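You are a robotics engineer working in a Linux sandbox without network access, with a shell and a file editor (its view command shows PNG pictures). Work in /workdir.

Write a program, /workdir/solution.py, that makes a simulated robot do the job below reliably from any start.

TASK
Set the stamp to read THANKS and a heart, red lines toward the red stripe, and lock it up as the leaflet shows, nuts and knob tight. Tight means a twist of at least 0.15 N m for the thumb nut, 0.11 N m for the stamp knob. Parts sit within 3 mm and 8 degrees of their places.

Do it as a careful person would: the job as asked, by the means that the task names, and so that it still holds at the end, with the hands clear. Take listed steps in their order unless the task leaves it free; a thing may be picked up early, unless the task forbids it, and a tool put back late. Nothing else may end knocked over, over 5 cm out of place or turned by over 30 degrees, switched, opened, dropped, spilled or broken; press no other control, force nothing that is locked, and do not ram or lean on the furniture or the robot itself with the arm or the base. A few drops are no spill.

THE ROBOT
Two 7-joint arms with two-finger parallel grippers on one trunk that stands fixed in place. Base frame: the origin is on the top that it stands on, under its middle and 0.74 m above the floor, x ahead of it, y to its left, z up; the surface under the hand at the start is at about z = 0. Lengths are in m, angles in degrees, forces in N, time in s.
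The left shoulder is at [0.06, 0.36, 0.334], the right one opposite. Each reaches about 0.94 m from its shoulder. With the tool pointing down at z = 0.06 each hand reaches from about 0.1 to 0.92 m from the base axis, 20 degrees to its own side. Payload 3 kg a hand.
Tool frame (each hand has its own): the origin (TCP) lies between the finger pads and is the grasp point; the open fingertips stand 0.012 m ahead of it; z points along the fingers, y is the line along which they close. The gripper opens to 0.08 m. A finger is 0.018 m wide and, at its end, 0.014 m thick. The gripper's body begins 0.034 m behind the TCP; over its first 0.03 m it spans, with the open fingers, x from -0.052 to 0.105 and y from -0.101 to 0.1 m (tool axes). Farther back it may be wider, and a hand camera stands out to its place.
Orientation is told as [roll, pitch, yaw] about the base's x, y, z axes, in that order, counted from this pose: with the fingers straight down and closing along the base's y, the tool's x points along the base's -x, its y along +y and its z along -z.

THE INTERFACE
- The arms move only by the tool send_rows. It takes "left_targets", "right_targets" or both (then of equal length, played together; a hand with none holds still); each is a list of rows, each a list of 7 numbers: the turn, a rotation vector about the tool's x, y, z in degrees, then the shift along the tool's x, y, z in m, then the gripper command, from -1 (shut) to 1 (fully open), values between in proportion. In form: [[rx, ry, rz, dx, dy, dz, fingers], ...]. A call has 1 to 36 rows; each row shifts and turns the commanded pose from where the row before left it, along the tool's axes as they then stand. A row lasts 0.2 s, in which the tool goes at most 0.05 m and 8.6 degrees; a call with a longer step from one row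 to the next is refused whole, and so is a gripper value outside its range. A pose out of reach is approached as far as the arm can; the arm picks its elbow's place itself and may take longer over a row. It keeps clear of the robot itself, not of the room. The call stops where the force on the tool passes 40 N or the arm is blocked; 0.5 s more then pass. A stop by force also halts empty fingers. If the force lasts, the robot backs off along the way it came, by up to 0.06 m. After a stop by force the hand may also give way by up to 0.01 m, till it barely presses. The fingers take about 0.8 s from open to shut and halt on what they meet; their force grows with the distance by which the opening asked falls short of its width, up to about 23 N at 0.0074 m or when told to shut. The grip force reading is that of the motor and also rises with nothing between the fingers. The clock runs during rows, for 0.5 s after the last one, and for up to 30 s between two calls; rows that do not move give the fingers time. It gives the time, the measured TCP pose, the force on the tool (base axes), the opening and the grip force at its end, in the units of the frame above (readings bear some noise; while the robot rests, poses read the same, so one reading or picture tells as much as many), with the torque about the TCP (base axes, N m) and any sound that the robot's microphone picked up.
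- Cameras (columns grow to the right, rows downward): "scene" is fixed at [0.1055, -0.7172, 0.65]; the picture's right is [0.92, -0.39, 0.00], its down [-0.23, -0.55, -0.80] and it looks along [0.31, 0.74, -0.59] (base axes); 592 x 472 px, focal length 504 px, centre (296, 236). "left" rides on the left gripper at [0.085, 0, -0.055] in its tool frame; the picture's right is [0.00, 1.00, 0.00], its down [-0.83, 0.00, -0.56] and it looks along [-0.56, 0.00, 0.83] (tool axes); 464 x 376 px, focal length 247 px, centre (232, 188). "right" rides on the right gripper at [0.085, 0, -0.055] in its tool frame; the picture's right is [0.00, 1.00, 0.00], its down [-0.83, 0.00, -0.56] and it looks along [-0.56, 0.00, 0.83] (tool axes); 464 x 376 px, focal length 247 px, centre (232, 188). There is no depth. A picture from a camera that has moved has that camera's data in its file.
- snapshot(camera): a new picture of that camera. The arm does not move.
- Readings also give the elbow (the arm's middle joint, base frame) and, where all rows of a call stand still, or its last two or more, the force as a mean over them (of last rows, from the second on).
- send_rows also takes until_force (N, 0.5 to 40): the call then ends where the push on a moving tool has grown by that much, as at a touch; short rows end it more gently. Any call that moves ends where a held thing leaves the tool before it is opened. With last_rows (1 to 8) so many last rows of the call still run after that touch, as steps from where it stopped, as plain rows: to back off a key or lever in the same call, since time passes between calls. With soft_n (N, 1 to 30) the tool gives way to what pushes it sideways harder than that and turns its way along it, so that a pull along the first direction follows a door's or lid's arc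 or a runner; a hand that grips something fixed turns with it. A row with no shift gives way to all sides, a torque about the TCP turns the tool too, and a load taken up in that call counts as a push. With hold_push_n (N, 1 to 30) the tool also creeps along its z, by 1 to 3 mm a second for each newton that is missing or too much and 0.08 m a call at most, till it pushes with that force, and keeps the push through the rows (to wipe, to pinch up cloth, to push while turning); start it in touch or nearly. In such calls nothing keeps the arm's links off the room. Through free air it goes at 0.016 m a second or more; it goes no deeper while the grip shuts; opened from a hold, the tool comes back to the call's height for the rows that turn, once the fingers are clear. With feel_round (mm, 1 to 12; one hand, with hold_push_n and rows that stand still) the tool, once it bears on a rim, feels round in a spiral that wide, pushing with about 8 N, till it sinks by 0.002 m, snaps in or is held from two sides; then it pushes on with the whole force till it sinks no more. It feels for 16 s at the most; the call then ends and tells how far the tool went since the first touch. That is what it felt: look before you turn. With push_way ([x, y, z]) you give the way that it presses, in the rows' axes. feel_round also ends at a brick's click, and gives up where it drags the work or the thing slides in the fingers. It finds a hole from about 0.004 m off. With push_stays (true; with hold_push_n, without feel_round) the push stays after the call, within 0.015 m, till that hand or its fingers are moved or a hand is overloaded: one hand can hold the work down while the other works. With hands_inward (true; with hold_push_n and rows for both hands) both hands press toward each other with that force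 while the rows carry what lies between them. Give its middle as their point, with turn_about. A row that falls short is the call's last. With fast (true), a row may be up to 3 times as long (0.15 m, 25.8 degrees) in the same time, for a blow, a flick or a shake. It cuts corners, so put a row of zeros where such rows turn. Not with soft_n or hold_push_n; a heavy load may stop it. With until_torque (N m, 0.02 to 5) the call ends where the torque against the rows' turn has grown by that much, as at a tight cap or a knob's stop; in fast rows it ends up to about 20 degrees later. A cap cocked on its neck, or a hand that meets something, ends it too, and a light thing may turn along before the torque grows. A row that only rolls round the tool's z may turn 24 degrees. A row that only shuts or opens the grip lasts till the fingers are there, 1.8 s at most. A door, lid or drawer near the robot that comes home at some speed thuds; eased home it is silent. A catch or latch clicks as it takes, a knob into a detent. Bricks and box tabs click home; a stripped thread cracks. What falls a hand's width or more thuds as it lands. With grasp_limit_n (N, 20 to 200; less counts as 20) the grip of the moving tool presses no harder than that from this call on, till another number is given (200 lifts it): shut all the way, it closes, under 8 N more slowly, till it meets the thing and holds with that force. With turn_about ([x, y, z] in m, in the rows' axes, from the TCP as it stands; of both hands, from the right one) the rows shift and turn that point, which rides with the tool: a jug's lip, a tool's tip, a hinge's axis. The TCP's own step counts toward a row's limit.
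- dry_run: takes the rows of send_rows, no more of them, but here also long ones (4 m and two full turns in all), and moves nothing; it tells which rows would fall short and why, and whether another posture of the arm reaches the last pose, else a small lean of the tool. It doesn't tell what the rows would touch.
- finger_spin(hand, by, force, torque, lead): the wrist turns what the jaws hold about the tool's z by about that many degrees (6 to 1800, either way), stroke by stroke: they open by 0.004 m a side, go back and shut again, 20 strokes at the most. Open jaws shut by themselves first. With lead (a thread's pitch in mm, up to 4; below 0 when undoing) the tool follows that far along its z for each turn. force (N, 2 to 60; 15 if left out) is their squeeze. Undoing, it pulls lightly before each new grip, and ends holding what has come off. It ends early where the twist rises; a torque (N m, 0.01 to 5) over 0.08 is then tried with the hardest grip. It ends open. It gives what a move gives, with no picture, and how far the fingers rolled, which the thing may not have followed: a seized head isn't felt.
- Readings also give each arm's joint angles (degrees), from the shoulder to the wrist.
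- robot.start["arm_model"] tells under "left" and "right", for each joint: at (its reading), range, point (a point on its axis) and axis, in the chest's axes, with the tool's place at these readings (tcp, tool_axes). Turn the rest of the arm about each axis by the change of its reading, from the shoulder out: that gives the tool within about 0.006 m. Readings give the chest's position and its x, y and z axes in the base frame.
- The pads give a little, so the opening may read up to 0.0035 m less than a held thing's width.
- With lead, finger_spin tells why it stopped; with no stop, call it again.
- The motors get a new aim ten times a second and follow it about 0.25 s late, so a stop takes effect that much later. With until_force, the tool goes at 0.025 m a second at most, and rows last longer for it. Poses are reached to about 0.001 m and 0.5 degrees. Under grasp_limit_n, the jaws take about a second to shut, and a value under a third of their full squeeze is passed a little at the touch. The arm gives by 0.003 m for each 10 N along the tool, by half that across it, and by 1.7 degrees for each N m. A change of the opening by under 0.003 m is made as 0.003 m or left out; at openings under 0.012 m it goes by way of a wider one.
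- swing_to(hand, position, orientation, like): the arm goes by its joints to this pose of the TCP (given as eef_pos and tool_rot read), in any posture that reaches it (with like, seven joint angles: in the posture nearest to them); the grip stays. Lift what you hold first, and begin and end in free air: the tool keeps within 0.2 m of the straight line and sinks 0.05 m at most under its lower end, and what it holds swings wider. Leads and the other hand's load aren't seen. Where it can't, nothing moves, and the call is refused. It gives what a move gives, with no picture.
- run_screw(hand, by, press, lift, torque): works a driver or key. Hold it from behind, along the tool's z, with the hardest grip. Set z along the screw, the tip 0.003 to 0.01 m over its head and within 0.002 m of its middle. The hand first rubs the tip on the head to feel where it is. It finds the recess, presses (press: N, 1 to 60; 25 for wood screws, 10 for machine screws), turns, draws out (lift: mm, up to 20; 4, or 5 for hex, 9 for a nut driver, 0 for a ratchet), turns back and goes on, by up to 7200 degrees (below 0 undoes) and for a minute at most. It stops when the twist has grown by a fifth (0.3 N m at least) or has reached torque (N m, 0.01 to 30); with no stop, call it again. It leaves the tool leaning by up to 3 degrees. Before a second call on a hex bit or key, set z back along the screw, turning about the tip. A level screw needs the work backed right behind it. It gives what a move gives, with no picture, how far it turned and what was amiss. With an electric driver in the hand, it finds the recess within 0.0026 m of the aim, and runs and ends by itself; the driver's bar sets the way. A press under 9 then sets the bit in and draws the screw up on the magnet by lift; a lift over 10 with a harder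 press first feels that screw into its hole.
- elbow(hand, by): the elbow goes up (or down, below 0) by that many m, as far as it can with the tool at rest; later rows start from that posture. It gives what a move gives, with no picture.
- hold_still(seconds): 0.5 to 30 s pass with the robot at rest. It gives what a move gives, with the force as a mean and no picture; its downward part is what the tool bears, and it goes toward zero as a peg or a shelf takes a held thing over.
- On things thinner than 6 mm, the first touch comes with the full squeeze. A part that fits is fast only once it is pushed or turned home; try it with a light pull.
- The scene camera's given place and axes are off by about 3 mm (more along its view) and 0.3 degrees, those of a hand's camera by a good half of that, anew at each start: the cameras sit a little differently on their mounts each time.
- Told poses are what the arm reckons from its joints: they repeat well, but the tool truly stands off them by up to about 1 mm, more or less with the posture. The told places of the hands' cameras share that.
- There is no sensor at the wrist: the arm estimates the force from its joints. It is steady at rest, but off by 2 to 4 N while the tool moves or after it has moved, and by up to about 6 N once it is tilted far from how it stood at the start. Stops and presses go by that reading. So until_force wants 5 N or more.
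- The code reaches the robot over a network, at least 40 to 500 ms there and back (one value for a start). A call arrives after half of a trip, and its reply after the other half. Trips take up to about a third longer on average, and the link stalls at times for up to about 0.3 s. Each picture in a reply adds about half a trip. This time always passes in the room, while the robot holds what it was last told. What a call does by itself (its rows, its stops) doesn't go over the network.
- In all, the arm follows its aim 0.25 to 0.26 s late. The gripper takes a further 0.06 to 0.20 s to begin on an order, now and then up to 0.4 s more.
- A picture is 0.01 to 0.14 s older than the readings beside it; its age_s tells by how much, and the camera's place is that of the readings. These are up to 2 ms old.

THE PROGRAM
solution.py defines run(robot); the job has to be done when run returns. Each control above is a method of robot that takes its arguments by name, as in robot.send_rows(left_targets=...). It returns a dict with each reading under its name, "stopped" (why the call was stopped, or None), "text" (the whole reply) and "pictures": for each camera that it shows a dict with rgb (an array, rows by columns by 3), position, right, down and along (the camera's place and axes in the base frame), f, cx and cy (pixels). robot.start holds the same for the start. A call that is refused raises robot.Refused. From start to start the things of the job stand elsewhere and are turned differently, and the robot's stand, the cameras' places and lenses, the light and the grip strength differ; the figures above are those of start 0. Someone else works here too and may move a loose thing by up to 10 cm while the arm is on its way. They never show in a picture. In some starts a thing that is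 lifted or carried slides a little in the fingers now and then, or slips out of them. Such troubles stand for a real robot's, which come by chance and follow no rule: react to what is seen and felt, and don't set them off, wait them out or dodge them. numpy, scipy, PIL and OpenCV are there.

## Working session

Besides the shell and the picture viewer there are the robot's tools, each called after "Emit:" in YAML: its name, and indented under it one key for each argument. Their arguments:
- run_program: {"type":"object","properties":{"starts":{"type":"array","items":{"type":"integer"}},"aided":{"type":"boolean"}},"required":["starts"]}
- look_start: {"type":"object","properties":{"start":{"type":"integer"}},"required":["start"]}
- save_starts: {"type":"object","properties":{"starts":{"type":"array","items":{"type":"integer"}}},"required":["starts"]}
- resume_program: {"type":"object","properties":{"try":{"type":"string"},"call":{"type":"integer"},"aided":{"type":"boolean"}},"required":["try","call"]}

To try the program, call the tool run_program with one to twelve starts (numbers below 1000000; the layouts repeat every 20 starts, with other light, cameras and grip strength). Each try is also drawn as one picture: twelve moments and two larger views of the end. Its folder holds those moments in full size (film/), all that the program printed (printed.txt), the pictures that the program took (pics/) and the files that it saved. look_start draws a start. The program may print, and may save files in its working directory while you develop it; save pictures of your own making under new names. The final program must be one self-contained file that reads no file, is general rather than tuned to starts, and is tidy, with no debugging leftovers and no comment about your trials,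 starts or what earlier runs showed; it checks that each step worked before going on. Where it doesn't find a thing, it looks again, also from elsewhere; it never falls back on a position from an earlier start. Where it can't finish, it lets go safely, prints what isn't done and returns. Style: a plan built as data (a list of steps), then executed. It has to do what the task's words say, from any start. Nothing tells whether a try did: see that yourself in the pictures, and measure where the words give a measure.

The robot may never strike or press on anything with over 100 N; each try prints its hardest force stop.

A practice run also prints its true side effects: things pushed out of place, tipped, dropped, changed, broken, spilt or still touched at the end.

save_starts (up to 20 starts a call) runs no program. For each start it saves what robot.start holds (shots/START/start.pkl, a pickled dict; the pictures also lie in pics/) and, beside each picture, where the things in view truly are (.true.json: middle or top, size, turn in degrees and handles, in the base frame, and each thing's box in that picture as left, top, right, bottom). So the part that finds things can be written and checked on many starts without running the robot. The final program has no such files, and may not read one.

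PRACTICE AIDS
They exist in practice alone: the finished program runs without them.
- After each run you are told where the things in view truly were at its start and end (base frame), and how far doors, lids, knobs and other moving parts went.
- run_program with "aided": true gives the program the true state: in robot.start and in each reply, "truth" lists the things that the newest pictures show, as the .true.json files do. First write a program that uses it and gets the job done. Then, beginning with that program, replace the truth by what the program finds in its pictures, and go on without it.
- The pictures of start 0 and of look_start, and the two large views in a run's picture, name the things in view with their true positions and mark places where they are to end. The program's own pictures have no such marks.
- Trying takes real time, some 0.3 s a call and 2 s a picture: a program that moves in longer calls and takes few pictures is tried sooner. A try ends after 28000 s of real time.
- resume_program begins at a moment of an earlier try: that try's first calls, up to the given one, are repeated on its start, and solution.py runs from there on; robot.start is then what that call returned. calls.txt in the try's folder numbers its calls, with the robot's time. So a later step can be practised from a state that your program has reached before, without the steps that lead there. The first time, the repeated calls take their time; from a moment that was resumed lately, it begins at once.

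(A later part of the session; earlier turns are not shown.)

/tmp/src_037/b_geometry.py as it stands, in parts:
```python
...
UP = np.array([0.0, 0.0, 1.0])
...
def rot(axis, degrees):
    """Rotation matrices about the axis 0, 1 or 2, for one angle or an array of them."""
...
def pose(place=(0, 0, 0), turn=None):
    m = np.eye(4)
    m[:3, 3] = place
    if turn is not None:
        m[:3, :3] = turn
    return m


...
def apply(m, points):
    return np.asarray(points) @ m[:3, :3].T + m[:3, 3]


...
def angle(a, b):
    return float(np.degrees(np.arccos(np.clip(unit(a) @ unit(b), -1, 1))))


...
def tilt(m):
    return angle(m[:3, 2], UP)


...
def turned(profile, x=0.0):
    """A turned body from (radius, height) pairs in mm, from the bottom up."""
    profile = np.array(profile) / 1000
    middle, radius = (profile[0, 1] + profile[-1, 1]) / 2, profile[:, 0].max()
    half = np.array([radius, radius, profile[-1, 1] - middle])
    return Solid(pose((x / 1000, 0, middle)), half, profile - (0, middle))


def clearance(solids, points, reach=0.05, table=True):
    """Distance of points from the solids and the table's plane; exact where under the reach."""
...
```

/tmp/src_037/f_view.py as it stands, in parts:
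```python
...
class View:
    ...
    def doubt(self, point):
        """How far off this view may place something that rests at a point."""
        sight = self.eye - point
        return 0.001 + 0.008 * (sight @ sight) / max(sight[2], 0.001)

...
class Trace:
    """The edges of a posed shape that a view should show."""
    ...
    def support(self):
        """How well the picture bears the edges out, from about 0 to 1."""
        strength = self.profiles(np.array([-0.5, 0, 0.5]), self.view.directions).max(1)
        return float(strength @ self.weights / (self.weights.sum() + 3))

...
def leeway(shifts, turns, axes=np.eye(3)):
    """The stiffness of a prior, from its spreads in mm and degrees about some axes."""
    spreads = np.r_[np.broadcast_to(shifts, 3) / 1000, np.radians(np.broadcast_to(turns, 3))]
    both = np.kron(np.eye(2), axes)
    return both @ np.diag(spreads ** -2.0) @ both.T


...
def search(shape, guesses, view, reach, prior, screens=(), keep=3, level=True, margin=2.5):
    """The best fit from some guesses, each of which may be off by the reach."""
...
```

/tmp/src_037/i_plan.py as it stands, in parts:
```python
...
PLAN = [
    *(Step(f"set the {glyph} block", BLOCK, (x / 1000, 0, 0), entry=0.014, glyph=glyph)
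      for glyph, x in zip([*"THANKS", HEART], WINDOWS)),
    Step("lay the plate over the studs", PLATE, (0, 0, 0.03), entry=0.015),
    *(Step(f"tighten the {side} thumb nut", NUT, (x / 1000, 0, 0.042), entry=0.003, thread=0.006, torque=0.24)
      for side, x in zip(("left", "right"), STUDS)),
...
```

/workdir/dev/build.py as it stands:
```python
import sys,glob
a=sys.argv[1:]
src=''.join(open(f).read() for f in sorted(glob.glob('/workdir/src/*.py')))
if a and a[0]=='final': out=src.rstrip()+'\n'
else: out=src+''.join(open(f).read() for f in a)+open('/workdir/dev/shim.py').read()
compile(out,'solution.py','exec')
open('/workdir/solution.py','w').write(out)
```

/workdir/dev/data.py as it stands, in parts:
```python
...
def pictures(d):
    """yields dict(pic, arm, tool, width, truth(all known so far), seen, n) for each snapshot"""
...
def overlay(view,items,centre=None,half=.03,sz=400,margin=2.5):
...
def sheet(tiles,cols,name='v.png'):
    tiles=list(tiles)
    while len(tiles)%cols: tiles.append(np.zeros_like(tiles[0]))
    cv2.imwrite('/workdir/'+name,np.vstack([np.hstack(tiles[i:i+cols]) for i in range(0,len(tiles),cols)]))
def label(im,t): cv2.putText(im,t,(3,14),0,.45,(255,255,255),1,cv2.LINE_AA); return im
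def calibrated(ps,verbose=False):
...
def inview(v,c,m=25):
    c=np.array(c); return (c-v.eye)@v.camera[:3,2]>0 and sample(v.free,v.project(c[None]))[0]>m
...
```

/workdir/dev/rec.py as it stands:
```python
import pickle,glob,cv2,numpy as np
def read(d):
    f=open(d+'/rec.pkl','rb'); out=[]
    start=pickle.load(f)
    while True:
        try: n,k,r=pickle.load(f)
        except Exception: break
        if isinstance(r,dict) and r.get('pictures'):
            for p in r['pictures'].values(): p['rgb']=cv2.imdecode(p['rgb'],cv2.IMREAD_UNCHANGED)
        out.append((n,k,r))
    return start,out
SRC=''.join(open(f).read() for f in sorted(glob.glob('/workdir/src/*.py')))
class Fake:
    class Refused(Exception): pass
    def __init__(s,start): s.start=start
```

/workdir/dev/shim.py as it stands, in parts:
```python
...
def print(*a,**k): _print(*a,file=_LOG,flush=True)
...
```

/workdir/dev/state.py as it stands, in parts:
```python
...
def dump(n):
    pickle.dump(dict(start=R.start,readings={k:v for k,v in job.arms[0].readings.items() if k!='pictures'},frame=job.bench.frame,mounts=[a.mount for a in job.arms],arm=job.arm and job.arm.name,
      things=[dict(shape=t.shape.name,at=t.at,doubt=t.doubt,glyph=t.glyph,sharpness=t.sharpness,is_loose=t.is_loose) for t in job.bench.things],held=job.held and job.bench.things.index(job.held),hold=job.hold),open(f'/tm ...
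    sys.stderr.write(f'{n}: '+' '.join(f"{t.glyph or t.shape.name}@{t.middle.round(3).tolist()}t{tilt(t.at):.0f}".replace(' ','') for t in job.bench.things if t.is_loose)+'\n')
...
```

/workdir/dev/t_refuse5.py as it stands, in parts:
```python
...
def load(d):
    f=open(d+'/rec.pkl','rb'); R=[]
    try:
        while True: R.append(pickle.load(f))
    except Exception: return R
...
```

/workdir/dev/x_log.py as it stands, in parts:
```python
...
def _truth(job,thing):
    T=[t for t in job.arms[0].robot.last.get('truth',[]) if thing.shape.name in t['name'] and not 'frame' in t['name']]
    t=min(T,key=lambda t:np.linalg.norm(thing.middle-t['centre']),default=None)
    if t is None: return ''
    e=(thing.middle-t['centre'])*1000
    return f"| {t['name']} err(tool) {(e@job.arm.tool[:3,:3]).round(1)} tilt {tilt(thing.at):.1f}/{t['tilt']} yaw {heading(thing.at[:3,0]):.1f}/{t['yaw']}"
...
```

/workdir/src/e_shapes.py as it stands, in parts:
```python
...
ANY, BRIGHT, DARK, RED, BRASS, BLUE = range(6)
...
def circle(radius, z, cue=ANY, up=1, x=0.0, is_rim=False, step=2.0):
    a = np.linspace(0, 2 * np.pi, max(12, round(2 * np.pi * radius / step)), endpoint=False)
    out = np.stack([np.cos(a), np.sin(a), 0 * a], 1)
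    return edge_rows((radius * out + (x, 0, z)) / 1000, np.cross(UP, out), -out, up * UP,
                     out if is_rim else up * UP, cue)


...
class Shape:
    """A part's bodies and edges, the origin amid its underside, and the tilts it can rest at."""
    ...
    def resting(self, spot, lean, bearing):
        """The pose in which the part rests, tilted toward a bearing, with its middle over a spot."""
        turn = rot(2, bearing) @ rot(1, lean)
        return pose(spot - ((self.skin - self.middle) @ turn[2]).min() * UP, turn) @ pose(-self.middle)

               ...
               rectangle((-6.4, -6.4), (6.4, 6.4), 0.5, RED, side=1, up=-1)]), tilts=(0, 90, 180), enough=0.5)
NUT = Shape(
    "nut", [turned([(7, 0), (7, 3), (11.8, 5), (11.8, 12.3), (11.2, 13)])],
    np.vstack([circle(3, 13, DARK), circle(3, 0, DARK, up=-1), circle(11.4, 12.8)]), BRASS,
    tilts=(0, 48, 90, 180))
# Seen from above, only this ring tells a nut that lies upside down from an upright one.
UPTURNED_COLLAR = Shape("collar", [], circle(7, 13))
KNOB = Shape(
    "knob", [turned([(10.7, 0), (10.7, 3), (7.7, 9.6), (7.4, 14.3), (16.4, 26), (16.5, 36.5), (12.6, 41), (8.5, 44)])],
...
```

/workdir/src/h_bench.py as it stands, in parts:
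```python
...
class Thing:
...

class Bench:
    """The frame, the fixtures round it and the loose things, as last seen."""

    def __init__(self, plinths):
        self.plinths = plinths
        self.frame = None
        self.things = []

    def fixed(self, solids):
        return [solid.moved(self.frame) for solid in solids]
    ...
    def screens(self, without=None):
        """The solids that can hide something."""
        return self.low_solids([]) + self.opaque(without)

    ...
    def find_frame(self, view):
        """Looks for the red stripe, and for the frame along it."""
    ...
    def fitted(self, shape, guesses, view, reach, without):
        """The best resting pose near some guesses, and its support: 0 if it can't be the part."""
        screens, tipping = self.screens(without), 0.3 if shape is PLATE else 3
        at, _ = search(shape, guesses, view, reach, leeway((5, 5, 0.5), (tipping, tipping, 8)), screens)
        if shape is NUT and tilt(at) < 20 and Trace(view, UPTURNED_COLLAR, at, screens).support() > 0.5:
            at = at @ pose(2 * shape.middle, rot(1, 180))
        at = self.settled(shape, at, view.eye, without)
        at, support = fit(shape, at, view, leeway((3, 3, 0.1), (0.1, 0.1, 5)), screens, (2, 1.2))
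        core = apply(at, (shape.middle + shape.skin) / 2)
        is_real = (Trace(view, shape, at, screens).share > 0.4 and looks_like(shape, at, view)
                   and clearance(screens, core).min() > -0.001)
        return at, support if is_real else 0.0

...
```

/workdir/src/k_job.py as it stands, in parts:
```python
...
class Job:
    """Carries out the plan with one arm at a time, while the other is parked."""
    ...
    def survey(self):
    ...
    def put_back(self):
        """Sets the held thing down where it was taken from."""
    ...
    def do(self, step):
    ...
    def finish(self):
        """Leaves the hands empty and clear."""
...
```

View /workdir/v.png

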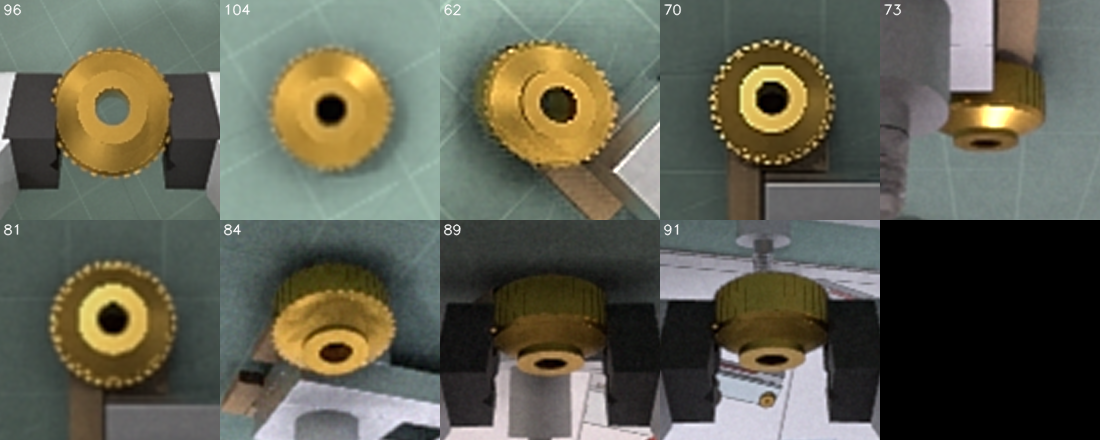

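```bash
cd /workdir && python3 - <<'E'
def rep(f,a,b):
    s=open(f).read(); assert s.count(a)==1,(f,a,s.count(a)); open(f,'w').write(s.replace(a,b))
rep('src/e_shapes.py','# Seen from above, only this ring tells a nut that lies upside down from an upright one.\nUPTURNED_COLLAR = Shape("collar", [], circle(7, 13))\n','')
rep('src/e_shapes.py','''NUT = Shape(
    "nut", [turned([(7, 0), (7, 3), (11.8, 5), (11.8, 12.3), (11.2, 13)])],
    np.vstack([circle(3, 13, DARK), circle(3, 0, DARK, up=-1), circle(11.4, 12.8)]), BRASS,
    tilts=(0, 48, 90, 180))
''','''BORE = Shape("bore", [], np.vstack([circle(3, 13, DARK), circle(3, 0, DARK, up=-1)]))
NUT = Shape(
    "nut", [turned([(7, 0), (7, 3), (11.8, 5), (11.8, 12.3), (11.2, 13)])],
    np.vstack([BORE.edges, circle(11.4, 12.8), circle(11.6, 4.9, up=-1)]), BRASS, tilts=(0, 48, 90, 180))
''')
rep('src/h_bench.py','''        if shape is NUT and tilt(at) < 20 and Trace(view, UPTURNED_COLLAR, at, screens).support() > 0.5:
            at = at @ pose(2 * shape.middle, rot(1, 180))
''','''        if shape is NUT and abs(at[2, 2]) > 0.94:
            at = right_way_up(at, without.at[:3, 2] if without else UP, view, screens)
''')
rep('src/h_bench.py','''class Bench:
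''','''def right_way_up(at, expected, view, screens):
    """A flat-lying nut's pose, with its axis as expected unless a slanting view of the bore says otherwise."""
    turned_over = at @ pose(2 * NUT.middle, rot(1, 180))
    poses = [at, search(NUT, [turned_over], view, 0.008, leeway((5, 5, 0.5), (3, 3, 8)), screens)[0]]
    return max(poses, key=lambda way: Trace(view, BORE, way, screens).support() + 0.15 * way[:3, 2] @ expected)


class Bench:
''')
E
cat > dev/t_ring.py <<'E'
import sys;sys.path.insert(0,'/workdir/dev')
from data import *
import glob,pickle
R=[]
for d in sys.argv[2:]:
    try: st,ps=pictures(d); ps=calibrated(ps)
    except Exception as e: continue
    for P in ps:
        v=P['view']
        for t in P['seen']:
            if 'nut' not in t['name'] or t['centre'][2]>.03 or 20<t['tilt']<160: continue
            c=np.array(t['centre'])
            if not inview(v,c,15) or P['width']<.07 or v.doubt(c)>.0045: continue
            S=[];B=[]
            at,s=search(NUT,[NUT.resting(np.r_[c[:2],t['foot_top_z'][0]],0,0)],v,.004,leeway((5,5,.5),(3,3,8)))
            if s<.4: continue
            a2,s2=search(NUT,[at@pose(2*NUT.middle,rot(1,180))],v,.008,leeway((5,5,.5),(3,3,8)))
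            R.append((d,P['n'],t['tilt'],np.linalg.norm(v.eye-c),angle(v.eye-c,UP),s,s2,Trace(v,BORE,at).support(),Trace(v,BORE,a2).support()))
pickle.dump(R,open(sys.argv[1],'wb'))
E
cat > dev/t_ring2.py <<'E'
import pickle,sys,numpy as np
R=[r for f in sys.argv[1:] for r in pickle.load(open(f,'rb'))]
U=np.array([r[2:] for r in R if r[2]<20]); D=[r for r in R if r[2]>160]
print(len(U),len(D))
for lo,hi in((0,.15),(.15,.2),(.2,.5)):
  for a,b in((0,12),(12,25),(25,35),(35,90)):
    u=U[(U[:,1]>=lo)&(U[:,1]<hi)&(U[:,2]>=a)&(U[:,2]<b)]
    if len(u): print(lo,hi,a,b,len(u),*[f'{n} {np.percentile(x,[0,5,50,95,100]).round(2)}' for n,x in(('bore',u[:,5]),('diff',u[:,5]-u[:,6]))])
for r in D: print(r[0][5:],r[1],np.round(r[2:],2).tolist())
E
export OMP_NUM_THREADS=1; (python3 dev/t_ring.py /tmp/ring_a.pkl runs/030_* runs/038_* runs/039_* runs/016_* &) ; timeout 550 python3 dev/t_ring.py /tmp/ring_b.pkl runs/029_* runs/028_* runs/022_*; sleep 8; python3 dev/t_ring2.py /tmp/ring_a.pkl /tmp/ring_b.pkl
```

```text
905 5
0 0.15 12 25 12 bore [0.65 0.68 0.78 0.78 0.78] diff [0.2  0.28 0.61 0.66 0.67]
0 0.15 25 35 25 bore [0.76 0.76 0.78 0.78 0.78] diff [0.41 0.46 0.71 0.82 0.85]
0 0.15 35 90 114 bore [0.66 0.74 0.77 0.77 0.77] diff [0.44 0.51 0.65 0.92 0.98]
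0.15 0.2 0 12 99 bore [0.77 0.78 0.79 0.79 0.79] diff [-0.   -0.    0.    0.    0.01]
0.15 0.2 12 25 44 bore [0.59 0.62 0.78 0.78 0.79] diff [0.01 0.01 0.2  0.45 0.52]
0.15 0.2 25 35 35 bore [0.66 0.77 0.77 0.78 0.78] diff [0.14 0.2  0.45 0.68 0.72]
0.15 0.2 35 90 54 bore [0.74 0.74 0.76 0.77 0.77] diff [0.43 0.61 0.81 0.9  0.95]
0.2 0.5 0 12 21 bore [0.76 0.76 0.78 0.79 0.79] diff [-0.   -0.    0.    0.01  0.01]
0.2 0.5 12 25 164 bore [0.47 0.64 0.77 0.78 0.78] diff [-0.19  0.    0.03  0.16  0.36]
0.2 0.5 25 35 208 bore [0.51 0.74 0.77 0.78 0.78] diff [-0.17  0.02  0.18  0.59  0.67]
0.2 0.5 35 90 129 bore [0.73 0.74 0.76 0.77 0.77] diff [0.3  0.35 0.63 0.92 1.01]
038_start89 70 [167.0, 0.16, 4.16, 0.83, 0.83, 0.77, 0.79]
038_start89 73 [167.0, 0.12, 58.41, 0.41, 0.5, 0.06, 0.23]
038_start89 81 [167.0, 0.16, 3.98, 0.86, 0.78, 0.65, 0.42]
038_start89 84 [167.0, 0.12, 59.53, 0.75, 0.9, -0.08, 0.75]
039_start96 104 [180.0, 0.18, 2.71, 0.95, 0.79, 0.79, 0.79]
```

```bash
cd /workdir && cat > dev/x_nut.py <<'E'


class Stop(Exception): pass
def run(robot):
    job=Job(robot)
    try:
        job.survey()
        def no_seat(step,reach): raise Stop
        job.seat=no_seat
        try: job.do(PLAN[9])
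        except Stop: print('done: would seat',_truth(job,job.held)); job.put_back()
    finally:
        job.finish()
E
python3 dev/build.py dev/x_log.py dev/x_nut.py; tail -4 runs/039_start96/calls.txt; sed -n 68,71p runs/038_start89/calls.txt
```

```text
102 202.5 s send_rows
103 204.7 s swing_to
104 204.8 s snapshot
105 211.4 s swing_to
68 157.7 s send_rows
69 160.0 s swing_to
70 160.2 s snapshot
71 165.5 s swing_to
```

Emit:
resume_program:
  try: "039_start96"
  call: 104
  aided: true

```text
start 96: the program ran to its end; ended at 427 s after 93 calls; force stops 0; side effects: none; picture: runs/040_start96/film.png
truly, at the start (base frame, m): letter k block middle [0.227, 0.279, 0.021], turned -120.0 degrees; heart block middle [0.442, 0.404, 0.015], turned -107.0 degrees; letter a block middle [0.33, 0.118, 0.021], turned 111.0 degrees; letter s block middle [0.269, 0.329, 0.021], turned -84.0 degrees; letter t block middle [0.394, 0.17, 0.021], turned -9.0 degrees; letter n block middle [0.316, 0.176, 0.021], turned 147.0 degrees; letter h block middle [0.248, 0.222, 0.021], turned -45.0 degrees; locking plate middle [0.409, -0.29, 0.014], turned -70.0 degrees; thumb nut middle [0.514, -0.28, 0.013], turned 157.0 degrees; thumb nut middle [0.353, -0.079, 0.013], turned 168.0 degrees; stamp knob middle [0.328, -0.305, 0.028], turned -90.0 degrees; stamp leaflet middle [0.643, 0.01, 0.133], turned -90.0 degrees; letter e block middle [0.458, 0.191, 0.021], turned -90.0 degrees; stamp frame middle [0.403, 0.01, 0.029], turned -90.0 degrees; letter r block middle [0.318, 0.315, 0.021], turned 0.0 degrees; stamp parts board middle [0.373, 0.01, 0.008], turned -90.0 degrees
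truly, at the end (base frame, m): letter k block middle [0.227, 0.279, 0.021], turned -120.0 degrees; heart block middle [0.442, 0.404, 0.015], turned -107.0 degrees; letter a block middle [0.33, 0.118, 0.021], turned 111.0 degrees; letter s block middle [0.269, 0.329, 0.021], turned -84.0 degrees; letter t block middle [0.394, 0.17, 0.021], turned -9.0 degrees; letter n block middle [0.316, 0.176, 0.021], turned 147.0 degrees; letter h block middle [0.248, 0.222, 0.021], turned -45.0 degrees; locking plate middle [0.409, -0.29, 0.014], turned -70.0 degrees; thumb nut middle [0.514, -0.28, 0.013], turned 157.0 degrees; thumb nut middle [0.29, 0.014, 0.013], turned 127.0 degrees; stamp knob middle [0.328, -0.305, 0.028], turned -90.0 degrees; teal stitched napkin middle [0.336, 0.602, 0.001], its own corners [[0.468, 0.48, 0.001], [0.459, 0.724, 0.002], [0.213, 0.718, 0.001], [0.221, 0.474, 0.003]], 100% lying open; letter r block middle [0.318, 0.315, 0.021], turned 0.0 degrees
```

Emit:
resume_program:
  try: "038_start89"
  call: 70
  aided: true

```text
start 89: the program ran to its end; ended at 308 s after 59 calls; force stops 0; side effects: none; picture: runs/041_start89/film.png
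truly, at the start (base frame, m): letter k block middle [0.368, 0.518, 0.009], turned 33.0 degrees; heart block middle [0.333, 0.528, 0.009], turned 130.0 degrees; letter a block middle [0.461, 0.426, 0.021], turned 47.0 degrees; letter s block middle [0.454, 0.5, 0.015], turned -144.0 degrees; letter t block middle [0.477, 0.176, 0.021], turned -77.0 degrees; letter n block middle [0.258, 0.163, 0.021], turned 51.0 degrees; letter h block middle [0.27, 0.037, 0.021], turned -11.0 degrees; locking plate middle [0.323, -0.126, 0.014], turned -4.0 degrees; thumb nut middle [0.328, 0.005, 0.013], turned -118.0 degrees; thumb nut middle [0.377, -0.275, 0.01], turned -53.0 degrees; stamp knob middle [0.507, -0.208, 0.021], turned -137.0 degrees; letter e block middle [0.458, 0.291, 0.021], turned -90.0 degrees; stamp leaflet middle [0.643, 0.11, 0.133], turned -90.0 degrees; letter r block middle [0.318, 0.415, 0.021], turned 0.0 degrees; stamp frame middle [0.403, 0.11, 0.029], turned -90.0 degrees; stamp parts board middle [0.373, 0.11, 0.008], turned -90.0 degrees
truly, at the end (base frame, m): letter k block middle [0.368, 0.518, 0.009], turned 33.0 degrees; heart block middle [0.333, 0.528, 0.009], turned 130.0 degrees; letter a block middle [0.461, 0.427, 0.021], turned 47.0 degrees; letter s block middle [0.454, 0.5, 0.015], turned -144.0 degrees; letter t block middle [0.477, 0.177, 0.021], turned -78.0 degrees; letter n block middle [0.258, 0.164, 0.021], turned 51.0 degrees; letter h block middle [0.27, 0.038, 0.021], turned -11.0 degrees; locking plate middle [0.323, -0.125, 0.014], turned -4.0 degrees; thumb nut middle [0.367, 0.011, 0.015], turned -2.0 degrees; thumb nut middle [0.303, -0.049, 0.017], turned 45.0 degrees; stamp knob middle [0.511, -0.212,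 0.021], turned -86.0 degrees; teal stitched napkin middle [0.336, 0.702, 0.001], its own corners [[0.468, 0.58, 0.001], [0.459, 0.824, 0.002], [0.213, 0.818, 0.001], [0.221, 0.574, 0.003]], 100% lying open; letter r block middle [0.318, 0.416, 0.021], turned 0.0 degrees
```

```bash
cd /workdir && for s in 040_start96 041_start89; do echo "== $s"; grep "^< survey" runs/$s/log.txt | grep -o "nut@[^ ]*"; grep -v -E "^< look cpu|snapshot|swing_to|hold support|^  #|^< survey|refit|^> take" runs/$s/log.txt | sed -E 's/\|.*tilt/| tilt/; s/ yaw .*//' | cut -c1-160 | head -50; done
```

```text
== 040_start96
nut@[0.514,-0.281,0.012]t0
nut@[0.303,0.012,0.012]t180
> do tighten the right thumb nut
< find cpu0.4 nut@[0.303,0.013,0.012]t180| tilt 180.0/180
< choose_grip cpu41.0 left cost13.9 open0.038 z0.0230 lean30
< look_at_hold cpu0.3 [0.7 0.1 4.3] ax[30.  -0.1] | tilt 179.8/180
< look_at_hold cpu0.3 [0.6 0.  4.2] ax[30.1 -0.4] | tilt 179.5/180
> set_down 
< look_at_hold cpu0.2 [0.6 0.1 4.2] ax[30.  -0.4] | tilt 89.9/90
< find cpu1.6 nut@[0.3,0.017,0.018]t90| tilt 90.0/90
< choose_grip cpu8.1 left cost5.8 open0.038 z0.0207 lean5
< look_at_hold cpu0.2 [-10.8  -0.    4. ] ax[84.9  0. ] | tilt 90.0/90
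< look_at_hold cpu0.3 [-10.8  -0.    4. ] ax[84.9  0. ] | tilt 90.0/90
> set_down 
< look_at_hold cpu0.2 [-11.9  -0.1   5.3] ax[84.8 -0.1] | tilt 47.8/48
< find cpu1.7 nut@[0.29,0.015,0.012]t0| tilt 0.0/0
< choose_grip cpu1.8 left cost1.2 open0.038 z0.0200 lean0
< look_at_hold cpu0.2 [-0.3  0.  14.1] ax[ 0.  -0.1] | tilt 0.1/0
< look_at_hold cpu0.2 [-0.3  0.  14.2] ax[ 0.1 -0.2] | tilt 0.1/0
done: would seat | tilt 0.1/0
> put_back
real time 221.5396022796631 cpu 98.67893608
== 041_start89
nut@[0.301,-0.049,0.018]t90
nut@[0.366,0.01,0.012]t180
> do tighten the right thumb nut
< find cpu0.4 nut@[0.366,0.01,0.012]t180| tilt 180.0/167
< choose_grip cpu42.9 right cost17.3 open0.038 z0.0230 lean30
tighten the right thumb nut: the nut is no longer where it was
> recover
< find cpu0.9 nut@[0.368,0.01,0.012]t0| tilt 0.0/167
< choose_grip cpu1.7 right cost1.2 open0.038 z0.0200 lean0
< look_at_hold cpu0.2 [-2.8  0.  13.9] ax[ 0.1 -0.2] | tilt 0.1/164
< look_at_hold cpu0.2 [-2.8  0.1 13.9] ax[ 0.  -0.1] | tilt 0.2/164
done: would seat | tilt 0.2/164
> put_back
real time 153.10963463783264 cpu 81.020012481
```

```bash
cd /workdir && cat > dev/t_upside.py <<'E'
import sys;sys.path.insert(0,'/workdir/dev')
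from data import *
tiles=[]
for d in sys.argv[1:]:
  st,ps=pictures(d); ps=calibrated(ps)
  job=Job(Fake(st)); b=job.bench
  for P in ps:
    v=P['view']
    if b.frame is None: b.find_frame(v)
    for t in P['seen']:
        if 'nut' not in t['name'] or t['tilt']<160 or not inview(v,t['centre'],10): continue
        c=np.array(t['centre']); out=[]; items=[]; S=b.screens()
        for lean in (0,180):
            g=[NUT.resting(np.r_[c[:2],t['foot_top_z'][0]],lean,0)]
            at,s=search(NUT,g,v,.006,leeway((5,5,.5),(3,3,8)),S)
            at2,s2=b.fitted(NUT,g,v,.004,Thing(NUT,g[0]))
            out.append(f'{lean}: {s:.2f} bore {Trace(v,BORE,at,S).support():.2f} sh{Trace(v,NUT,at,S).share:.2f} -> t{tilt(at2):.0f} {s2:.2f} core{1000*clearance(S,apply(at2,(NUT.middle+NUT.skin)/2)).min():.1f}'); items.append((NUT,at,S))
        print(P['n'],f'd{np.linalg.norm(v.eye-c):.2f} a{angle(v.eye-c,UP):.0f}',*out,sep=' | ')
        if np.linalg.norm(v.eye-c)<.2: tiles+=[label(overlay(v,[it],c,.022,250),str(P['n'])) for it in items]
sheet(tiles,4)
E
python3 dev/t_upside.py runs/041_start89
```

```text
10 | d0.29 a12 | 0: 0.93 bore 0.77 sh0.89 -> t0 0.93 core2.1 | 180: 0.93 bore 0.78 sh0.85 -> t180 0.93 core2.9
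12 | d0.29 a31 | 0: 0.91 bore 0.67 sh0.87 -> t0 0.90 core2.4 | 180: 0.91 bore 0.75 sh0.83 -> t180 0.91 core1.8
22 | d0.28 a26 | 0: 0.78 bore 0.03 sh0.77 -> t180 0.92 core3.2 | 180: 0.92 bore 0.75 sh0.80 -> t180 0.92 core3.2
24 | d0.27 a24 | 0: 0.82 bore 0.16 sh0.79 -> t180 0.89 core2.2 | 180: 0.90 bore 0.75 sh0.80 -> t180 0.89 core2.4
30 | d0.29 a29 | 0: 0.91 bore 0.75 sh0.87 -> t0 0.90 core2.2 | 180: 0.91 bore 0.76 sh0.82 -> t180 0.90 core2.0
32 | d0.16 a4 | 0: 0.79 bore 0.59 sh0.95 -> t0 0.79 core1.1 | 180: 0.86 bore 0.79 sh0.83 -> t180 0.86 core2.3
36 | d0.12 a59 | 0: 0.73 bore -0.11 sh0.93 -> t168 0.90 core-0.3 | 180: 0.80 bore 0.72 sh0.78 -> t180 0.00 core-1.4
41 | d0.16 a3 | 0: 0.85 bore 0.53 sh0.95 -> t0 0.85 core-0.0 | 180: 0.90 bore 0.79 sh0.82 -> t180 0.89 core1.6
43 | d0.14 a39 | 0: 0.85 bore 0.70 sh0.87 -> t0 0.85 core0.9 | 180: 0.73 bore 0.73 sh0.78 -> t180 0.73 core-0.2
48 | d0.11 a55 | 0: 0.73 bore 0.48 sh0.60 -> t0 0.00 core-2.3 | 180: 0.55 bore 0.48 sh0.52 -> t180 0.00 core-1.3
50 | d0.11 a56 | 0: 0.68 bore 0.48 sh0.63 -> t0 0.31 core1.3 | 180: 0.54 bore 0.22 sh0.57 -> t180 0.00 core-5.3
```

View /workdir/v.png

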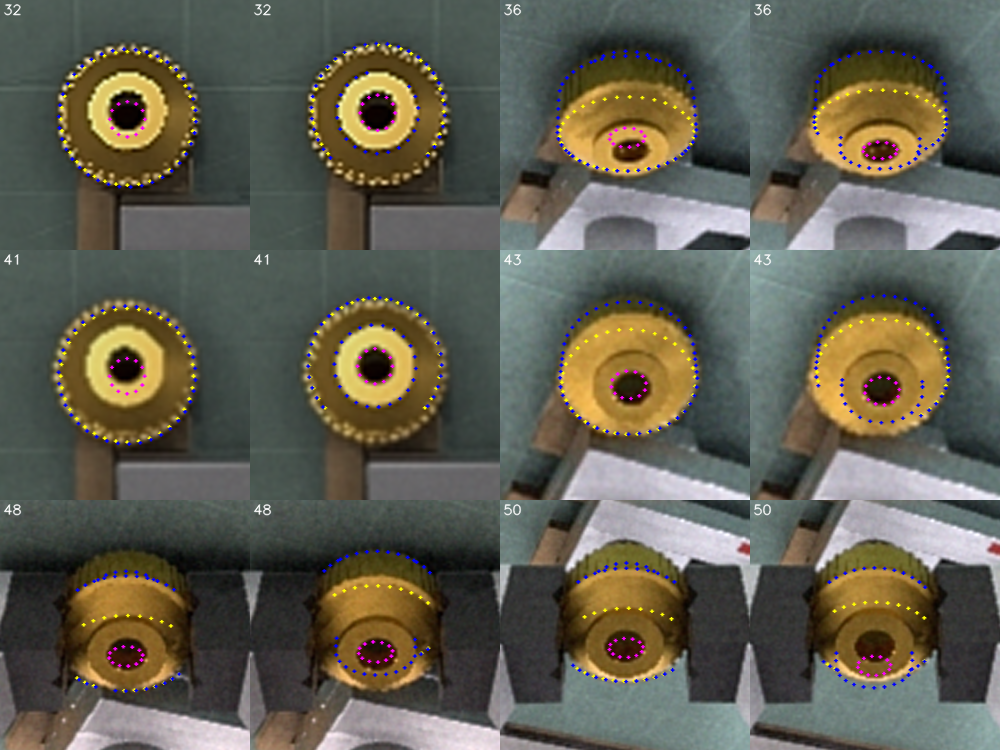

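```bash
cd /workdir && python3 - <<'E'
def rep(f,a,b):
    s=open(f).read(); assert s.count(a)==1,(f,a,s.count(a)); open(f,'w').write(s.replace(a,b))
rep('src/e_shapes.py','NUT = Shape(\n','COLLAR = Shape("collar", [], circle(7, 0, up=-1))\nNUT = Shape(\n')
s=open('src/h_bench.py').read()
a=s.index('def right_way_up'); b=s.index('class Bench')
s=s[:a]+'''def right_way_up(at, expected, view, screens):
    """A flat-lying nut's pose: its axis as expected, unless its bore or its collar shows otherwise."""

    def evidence(way):
        bore, collar = (Trace(view, part, way, screens).support() for part in (BORE, COLLAR))
        return bore + 1.5 * max(0.0, collar - 0.4) + 0.15 * way[:3, 2] @ expected

    ways = (at, at @ pose(2 * NUT.middle, rot(1, 180)))
    return max((search(NUT, [way], view, 0.008, leeway((5, 5, 0.5), (4, 4, 8)), screens)[0] for way in ways),
               key=evidence)


'''+s[b:]
open('src/h_bench.py','w').write(s)
s=open('dev/t_ring.py').read()
a=s.index("            a2,s2="); b=s.index("pickle.dump")
s=s[:a]+"""            W=[search(NUT,[w],v,.008,leeway((5,5,.5),(4,4,8)))[0] for w in (at,at@pose(2*NUT.middle,rot(1,180)))]
            R.append((d,P['n'],t['tilt'],np.linalg.norm(v.eye-c),angle(v.eye-c,UP),s,Trace(v,COLLAR,W[1]).support(),Trace(v,BORE,W[0]).support(),Trace(v,BORE,W[1]).support(),tilt(W[0]),tilt(W[1])))
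"""+s[b:]
open('dev/t_ring.py','w').write(s)
s=open('dev/t_ring2.py').read()
s=s.replace("(('bore',u[:,5]),('diff',u[:,5]-u[:,6]))","(('collar',u[:,4]),('diff',u[:,5]-u[:,6]-1.5*np.maximum(0,u[:,4]-.4)),('tilt',u[:,7]))").replace("[0,5,50,95,100]","[0,50,100]")
open('dev/t_ring2.py','w').write(s)
E
export OMP_NUM_THREADS=1; (python3 dev/t_ring.py /tmp/ring_a.pkl runs/030_* runs/038_* runs/039_* runs/04[01]_* runs/016_* &) ; timeout 550 python3 dev/t_ring.py /tmp/ring_b.pkl runs/029_* runs/028_* runs/022_*; sleep 25; python3 dev/t_ring2.py /tmp/ring_a.pkl /tmp/ring_b.pkl;  python3 dev/t_upside.py runs/041_start89
```

```text
909 19
0 0.15 12 25 12 collar [-0.01  0.07  0.23] diff [-0.    0.6   0.66] tilt [0.28 2.63 4.56]
0 0.15 25 35 25 collar [0.05 0.34 0.49] diff [0.36 0.7  0.85] tilt [0.26 1.85 4.16]
0 0.15 35 90 115 collar [0.35 0.42 0.49] diff [0.37 0.59 0.96] tilt [0.04 2.1  4.8 ]
0.15 0.2 0 12 100 collar [-0.04  0.05  0.2 ] diff [-0.   -0.    0.01] tilt [0.04 0.9  4.16]
0.15 0.2 12 25 44 collar [-0.    0.07  0.28] diff [-0.03  0.02  0.45] tilt [0.22 2.46 5.69]
0.15 0.2 25 35 35 collar [0.12 0.25 0.47] diff [0.08 0.38 0.65] tilt [0.13 2.1  3.88]
0.15 0.2 35 90 54 collar [0.35 0.46 0.52] diff [0.33 0.69 0.91] tilt [0.14 1.57 4.84]
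0.2 0.5 0 12 21 collar [0.06 0.18 0.4 ] diff [-0.    0.    0.02] tilt [0.91 1.7  4.47]
0.2 0.5 12 25 164 collar [-0.07  0.33  0.6 ] diff [-0.24  0.01  0.24] tilt [0.32 2.93 4.54]
0.2 0.5 25 35 210 collar [0.31 0.53 0.63] diff [-0.32  0.    0.44] tilt [0.15 2.85 5.26]
0.2 0.5 35 90 129 collar [0.22 0.5  0.6 ] diff [-0.01  0.51  1.01] tilt [0.25 1.96 4.38]
038_start89 70 [167.0, 0.16, 4.16, 0.83, 0.85, 0.77, 0.79, 1.44, 178.23]
038_start89 73 [167.0, 0.12, 58.41, 0.41, 0.63, 0.32, 0.18, 2.49, 175.13]
038_start89 81 [167.0, 0.16, 3.98, 0.86, 0.7, 0.57, 0.57, 0.59, 174.39]
038_start89 84 [167.0, 0.12, 59.53, 0.75, 0.69, -0.19, 0.75, 9.03, 164.73]
039_start96 104 [180.0, 0.18, 2.71, 0.95, 0.27, 0.79, 0.79, 0.87, 179.4]
040_start96 10 [180.0, 0.28, 3.71, 0.94, 0.63, 0.78, 0.78, 1.13, 178.94]
040_start96 12 [180.0, 0.26, 10.14, 0.94, 0.3, 0.76, 0.77, 0.49, 179.5]
040_start96 14 [180.0, 0.32, 37.27, 0.85, 0.61, 0.23, 0.76, 2.37, 177.62]
040_start96 30 [180.0, 0.32, 38.02, 0.85, 0.52, 0.23, 0.75, 1.38, 178.27]
040_start96 32 [180.0, 0.16, 2.94, 0.95, 0.26, 0.79, 0.79, 1.53, 179.14]
040_start96 35 [180.0, 0.12, 57.43, 0.72, 0.82, 0.13, 0.74, 5.82, 177.93]
041_start89 10 [167.0, 0.29, 11.67, 0.93, 0.81, 0.77, 0.78, 0.93, 175.34]
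041_start89 22 [167.0, 0.28, 25.72, 0.8, 0.74, 0.07, 0.76, 1.6, 175.04]
041_start89 24 [167.0, 0.27, 24.01, 0.83, 0.68, 0.13, 0.76, 5.9, 172.98]
041_start89 30 [167.0, 0.29, 28.53, 0.91, 0.68, 0.75, 0.74, 2.6, 174.34]
041_start89 32 [167.0, 0.16, 4.06, 0.79, 0.82, 0.78, 0.79, 1.03, 178.92]
041_start89 36 [167.0, 0.12, 59.45, 0.73, 0.68, -0.25, 0.76, 8.89, 164.76]
041_start89 41 [167.0, 0.16, 3.27, 0.85, 0.81, 0.79, 0.74, 0.92, 175.48]
041_start89 43 [167.0, 0.14, 38.51, 0.85, 0.41, 0.66, 0.26, 2.09, 177.87]
10 | d0.29 a12 | 0: 0.93 bore 0.77 sh0.89 -> t180 0.93 core2.9 | 180: 0.93 bore 0.78 sh0.85 -> t180 0.93 core2.9
12 | d0.29 a31 | 0: 0.91 bore 0.67 sh0.87 -> t180 0.91 core1.8 | 180: 0.91 bore 0.75 sh0.83 -> t180 0.91 core1.8
22 | d0.28 a26 | 0: 0.78 bore 0.03 sh0.77 -> t180 0.92 core3.2 | 180: 0.92 bore 0.75 sh0.80 -> t180 0.92 core3.2
24 | d0.27 a24 | 0: 0.82 bore 0.16 sh0.79 -> t180 0.89 core2.1 | 180: 0.90 bore 0.75 sh0.80 -> t180 0.89 core2.1
30 | d0.29 a29 | 0: 0.91 bore 0.75 sh0.87 -> t180 0.90 core2.0 | 180: 0.91 bore 0.76 sh0.82 -> t180 0.90 core2.0
32 | d0.16 a4 | 0: 0.79 bore 0.59 sh0.95 -> t180 0.87 core2.3 | 180: 0.86 bore 0.79 sh0.83 -> t180 0.86 core2.3
36 | d0.12 a59 | 0: 0.73 bore -0.11 sh0.93 -> t165 0.91 core0.0 | 180: 0.80 bore 0.72 sh0.78 -> t180 0.00 core-1.4
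41 | d0.16 a3 | 0: 0.85 bore 0.53 sh0.95 -> t180 0.89 core1.6 | 180: 0.90 bore 0.79 sh0.82 -> t180 0.89 core1.6
43 | d0.14 a39 | 0: 0.85 bore 0.70 sh0.87 -> t169 0.84 core-0.1 | 180: 0.73 bore 0.73 sh0.78 -> t168 0.83 core-0.1
48 | d0.11 a55 | 0: 0.73 bore 0.48 sh0.60 -> t0 0.00 core-2.3 | 180: 0.55 bore 0.48 sh0.52 -> t180 0.37 core1.2
50 | d0.11 a56 | 0: 0.68 bore 0.48 sh0.63 -> t0 0.31 core1.3 | 180: 0.54 bore 0.22 sh0.57 -> t180 0.13 core3.3
```

```bash
cd /workdir && sed -i 's/bore + 1.5 \* max(0.0, collar - 0.4)/bore + 2 * max(0.0, collar - 0.5)/' src/h_bench.py && sed -i 's/1.5\*np.maximum(0,u\[:,4\]-.4)/2*np.maximum(0,u[:,4]-.5)/' dev/t_ring2.py && python3 dev/t_ring2.py /tmp/ring_a.pkl /tmp/ring_b.pkl | head -12 | cut -c1-90; python3 dev/build.py dev/x_log.py dev/x_nut.py
```

```text
909 19
0 0.15 12 25 12 collar [-0.01  0.07  0.23] diff [-0.    0.6   0.66] tilt [0.28 2.63 4.56]
0 0.15 25 35 25 collar [0.05 0.34 0.49] diff [0.36 0.71 0.85] tilt [0.26 1.85 4.16]
0 0.15 35 90 115 collar [0.35 0.42 0.49] diff [0.41 0.63 0.98] tilt [0.04 2.1  4.8 ]
0.15 0.2 0 12 100 collar [-0.04  0.05  0.2 ] diff [-0.   -0.    0.01] tilt [0.04 0.9  4.16
0.15 0.2 12 25 44 collar [-0.    0.07  0.28] diff [-0.03  0.02  0.45] tilt [0.22 2.46 5.69
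0.15 0.2 25 35 35 collar [0.12 0.25 0.47] diff [0.08 0.38 0.72] tilt [0.13 2.1  3.88]
0.15 0.2 35 90 54 collar [0.35 0.46 0.52] diff [0.33 0.79 0.95] tilt [0.14 1.57 4.84]
0.2 0.5 0 12 21 collar [0.06 0.18 0.4 ] diff [-0.    0.    0.02] tilt [0.91 1.7  4.47]
0.2 0.5 12 25 164 collar [-0.07  0.33  0.6 ] diff [-0.18  0.01  0.31] tilt [0.32 2.93 4.54
0.2 0.5 25 35 210 collar [0.31 0.53 0.63] diff [-0.21  0.07  0.57] tilt [0.15 2.85 5.26]
0.2 0.5 35 90 129 collar [0.22 0.5  0.6 ] diff [0.08 0.57 1.01] tilt [0.25 1.96 4.38]
```

Emit:
resume_program:
  try: "038_start89"
  call: 70
  aided: true

```text
start 89: the program ran to its end; ended at 549 s after 121 calls; force stops 0; side effects: none; picture: runs/042_start89/film.png
truly, at the start (base frame, m): letter k block middle [0.368, 0.518, 0.009], turned 33.0 degrees; heart block middle [0.333, 0.528, 0.009], turned 130.0 degrees; letter a block middle [0.461, 0.426, 0.021], turned 47.0 degrees; letter s block middle [0.454, 0.5, 0.015], turned -144.0 degrees; letter t block middle [0.477, 0.176, 0.021], turned -77.0 degrees; letter n block middle [0.258, 0.163, 0.021], turned 51.0 degrees; letter h block middle [0.27, 0.037, 0.021], turned -11.0 degrees; locking plate middle [0.323, -0.126, 0.014], turned -4.0 degrees; thumb nut middle [0.328, 0.005, 0.013], turned -118.0 degrees; thumb nut middle [0.377, -0.275, 0.01], turned -53.0 degrees; stamp knob middle [0.507, -0.208, 0.021], turned -137.0 degrees; letter e block middle [0.458, 0.291, 0.021], turned -90.0 degrees; stamp leaflet middle [0.643, 0.11, 0.133], turned -90.0 degrees; letter r block middle [0.318, 0.415, 0.021], turned 0.0 degrees; stamp frame middle [0.403, 0.11, 0.029], turned -90.0 degrees; stamp parts board middle [0.373, 0.11, 0.008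], turned -90.0 degrees
truly, at the end (base frame, m): letter k block middle [0.368, 0.518, 0.009], turned 33.0 degrees; heart block middle [0.333, 0.528, 0.009], turned 130.0 degrees; letter a block middle [0.461, 0.426, 0.021], turned 47.0 degrees; letter s block middle [0.454, 0.5, 0.015], turned -144.0 degrees; letter t block middle [0.477, 0.176, 0.021], turned -77.0 degrees; letter n block middle [0.258, 0.163, 0.021], turned 51.0 degrees; letter h block middle [0.27, 0.037, 0.021], turned -11.0 degrees; locking plate middle [0.323, -0.126, 0.014], turned -4.0 degrees; thumb nut middle [0.371, 0.007, 0.015], turned -5.0 degrees; thumb nut middle [0.288, -0.046, 0.013], turned 81.0 degrees; stamp knob middle [0.507, -0.208, 0.021], turned -137.0 degrees; teal stitched napkin middle [0.336, 0.702, 0.001], its own corners [[0.468, 0.58, 0.001], [0.459, 0.824, 0.002], [0.213, 0.818, 0.001], [0.221, 0.574, 0.003]], 100% lying open; letter r block middle [0.318, 0.415, 0.021], turned 0.0 degrees
```

```bash
cd /workdir && for s in 042_start89; do echo "== $s"; grep "^< survey" runs/$s/log.txt | grep -o "nut@[^ ]*"; grep -v -E "^< look cpu|snapshot|swing_to|hold support|^  #|^< survey|refit|^> take" runs/$s/log.txt | sed -E 's/\|.*tilt/| tilt/; s/ yaw .*//' | cut -c1-160 | head -50; done
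```

```text
== 042_start89
nut@[0.302,-0.049,0.018]t90
nut@[0.366,0.01,0.012]t180
> do tighten the right thumb nut
< find cpu0.4 nut@[0.365,0.009,0.012]t180| tilt 180.0/167
< choose_grip cpu41.4 right cost17.3 open0.038 z0.0230 lean30
tighten the right thumb nut: the nut is no longer where it was
> recover
< find cpu0.4 nut@[0.366,0.009,0.012]t180| tilt 180.0/167
< choose_grip cpu39.8 right cost16.4 open0.038 z0.0230 lean30
tighten the right thumb nut: the nut is no longer where it was
> recover
< find cpu0.4 nut@[0.366,0.009,0.012]t180| tilt 180.0/167
< choose_grip cpu41.3 right cost16.4 open0.038 z0.0230 lean30
tighten the right thumb nut: the nut is no longer where it was
> recover
< find cpu1.4 nut@[0.302,-0.05,0.018]t90| tilt 90.0/90
< choose_grip cpu7.1 left cost6.7 open0.038 z0.0208 lean5
< look_at_hold cpu0.2 [-11.1   0.1   4.4] ax[84.8 -0. ] | tilt 90.0/90
< look_at_hold cpu0.2 [-11.2   0.1   4.5] ax[85. -0.] | tilt 90.2/90
> set_down 
< look_at_hold cpu0.2 [-12.1   0.1   5.6] ax[84.9 -0.2] | tilt 47.9/48
< find cpu1.2 nut@[0.366,0.01,0.014]t169| tilt 169.0/167
< choose_grip cpu30.1 left cost10.6 open0.038 z0.0249 lean35
tighten the right thumb nut: the fingers do not get down to the nut: stopped in row 13 (left hand): the force on the tool changed by as much as was asked; the c
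> recover
< find cpu0.7 nut@[0.366,0.01,0.014]t170| tilt 170.3/167
< choose_grip cpu30.2 left cost10.8 open0.038 z0.0227 lean30
tighten the right thumb nut: the nut is not to be made out in the fingers
> recover
tighten the right thumb nut: the nut has slipped
> recover
< find cpu1.9 nut@[0.287,-0.046,0.012]t0| tilt 0.0/0
< choose_grip cpu2.0 left cost1.2 open0.038 z0.0200 lean0
< look_at_hold cpu0.4 [ 0.5  0.1 13.8] ax[0.  0.2] | tilt 0.1/1
< look_at_hold cpu0.3 [ 0.5  0.1 13.9] ax[-0.1  0.2] | tilt 0.2/1
done: would seat | tilt 0.2/1
> put_back
real time 447.9319167137146 cpu 246.549868238
```

```bash
cd /workdir && grep -B2 "no longer where" runs/042_start89/log.txt | cut -c1-100; grep -n -B14 -A12 "not to be made out" runs/042_start89/log.txt | sed -E "s/ J\[[^]]*\]//" | cut -c1-190
```

```text
  #36 snapshot right
< look cpu2.3 n13
tighten the right thumb nut: the nut is no longer where it was
--
  #44 snapshot right
< look cpu2.3 n13
tighten the right thumb nut: the nut is no longer where it was
--
  #52 snapshot right
< look cpu2.2 n12
tighten the right thumb nut: the nut is no longer where it was
143-< find cpu0.7 nut@[0.366,0.01,0.014]t170| thumb nut err(tool) [1.6 1.  1.5] tilt 170.3/167 yaw 179.3/6.0
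144-> take nut tighten the right thumb nut
145-< choose_grip cpu30.2 left cost10.8 open0.038 z0.0227 lean30
146-  #87 swing_to l t488 [0.39,0.0102,0.0817] [-26.4,-0.5,-76.3] F[-1.2,0.7,0.9] w0.0799 dJ0  
147-  #88 swing_to l t490 [0.3657,0.0101,0.0723] [0.1,-30.1,-153.0] F[-1.1,0.5,0.5] w0.0799 dJ2  
148-  #89 snapshot left
149-< look cpu1.6 n13
150-  #90 send_rows l t495 [0.3657,0.0101,0.0723] [0.0,-30.1,-152.9] F[-0.7,0.6,0.7] w0.0375  
151-  #91 send_rows l t496 [0.3657,0.01,0.0577] [0.0,-30.2,-152.9] F[-1.7,-1.0,0.2] w0.0375  
152-  #92 send_rows l t499 [0.3659,0.0104,0.0248] [0.1,-30.0,-152.9] F[-2.5,0.3,2.1] w0.0375 {'until_force': 8} ["stopped in row 13 (left hand): the force on the tool changed by as much as w
153-  #93 send_rows l t500 [0.3659,0.0106,0.026] [0.0,-30.1,-152.9] F[-1.7,-0.4,0.7] w0.0375  
154-  #94 send_rows l t501 [0.366,0.0106,0.0262] [0.0,-30.1,-152.9] F[-1.5,0.1,1.5] w0.0216  
155-  #95 snapshot left
156-  hold support 0.35 moved [ 1.3 -0.   2.4] 10.2deg
157:tighten the right thumb nut: the nut is not to be made out in the fingers
158-> recover
159-  #96 send_rows l t503 [0.3659,0.0103,0.0681] [0.0,-30.0,-152.9] F[-1.0,0.6,0.2] w0.0  ['stopped in row 6 (left hand): the held thing left the tool; the commanded pose is now the measure
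160-  #97 snapshot left
161-tighten the right thumb nut: the nut has slipped
162-> recover
163-  #98 send_rows l t505 [0.3659,0.0102,0.0848] [0.1,-30.0,-152.9] F[-0.6,-0.5,0.4] w0.0  
164-  #99 send_rows l t507 [0.366,0.0102,0.0846] [0.0,-30.1,-152.9] F[-0.5,-0.5,0.5] w0.0794  
165-  #100 swing_to l t512 [0.3352,-0.0452,0.0883] [0.0,24.0,-0.2] F[-1.8,0.2,1.1] w0.0794 dJ0  
166-  #101 snapshot left
167-< look cpu1.7 n12
168-< find cpu1.9 nut@[0.287,-0.046,0.012]t0| thumb nut err(tool) [-0.1  0.4  0.5] tilt 0.0/0 yaw -0.2/81.0
169-> take nut tighten the right thumb nut
```

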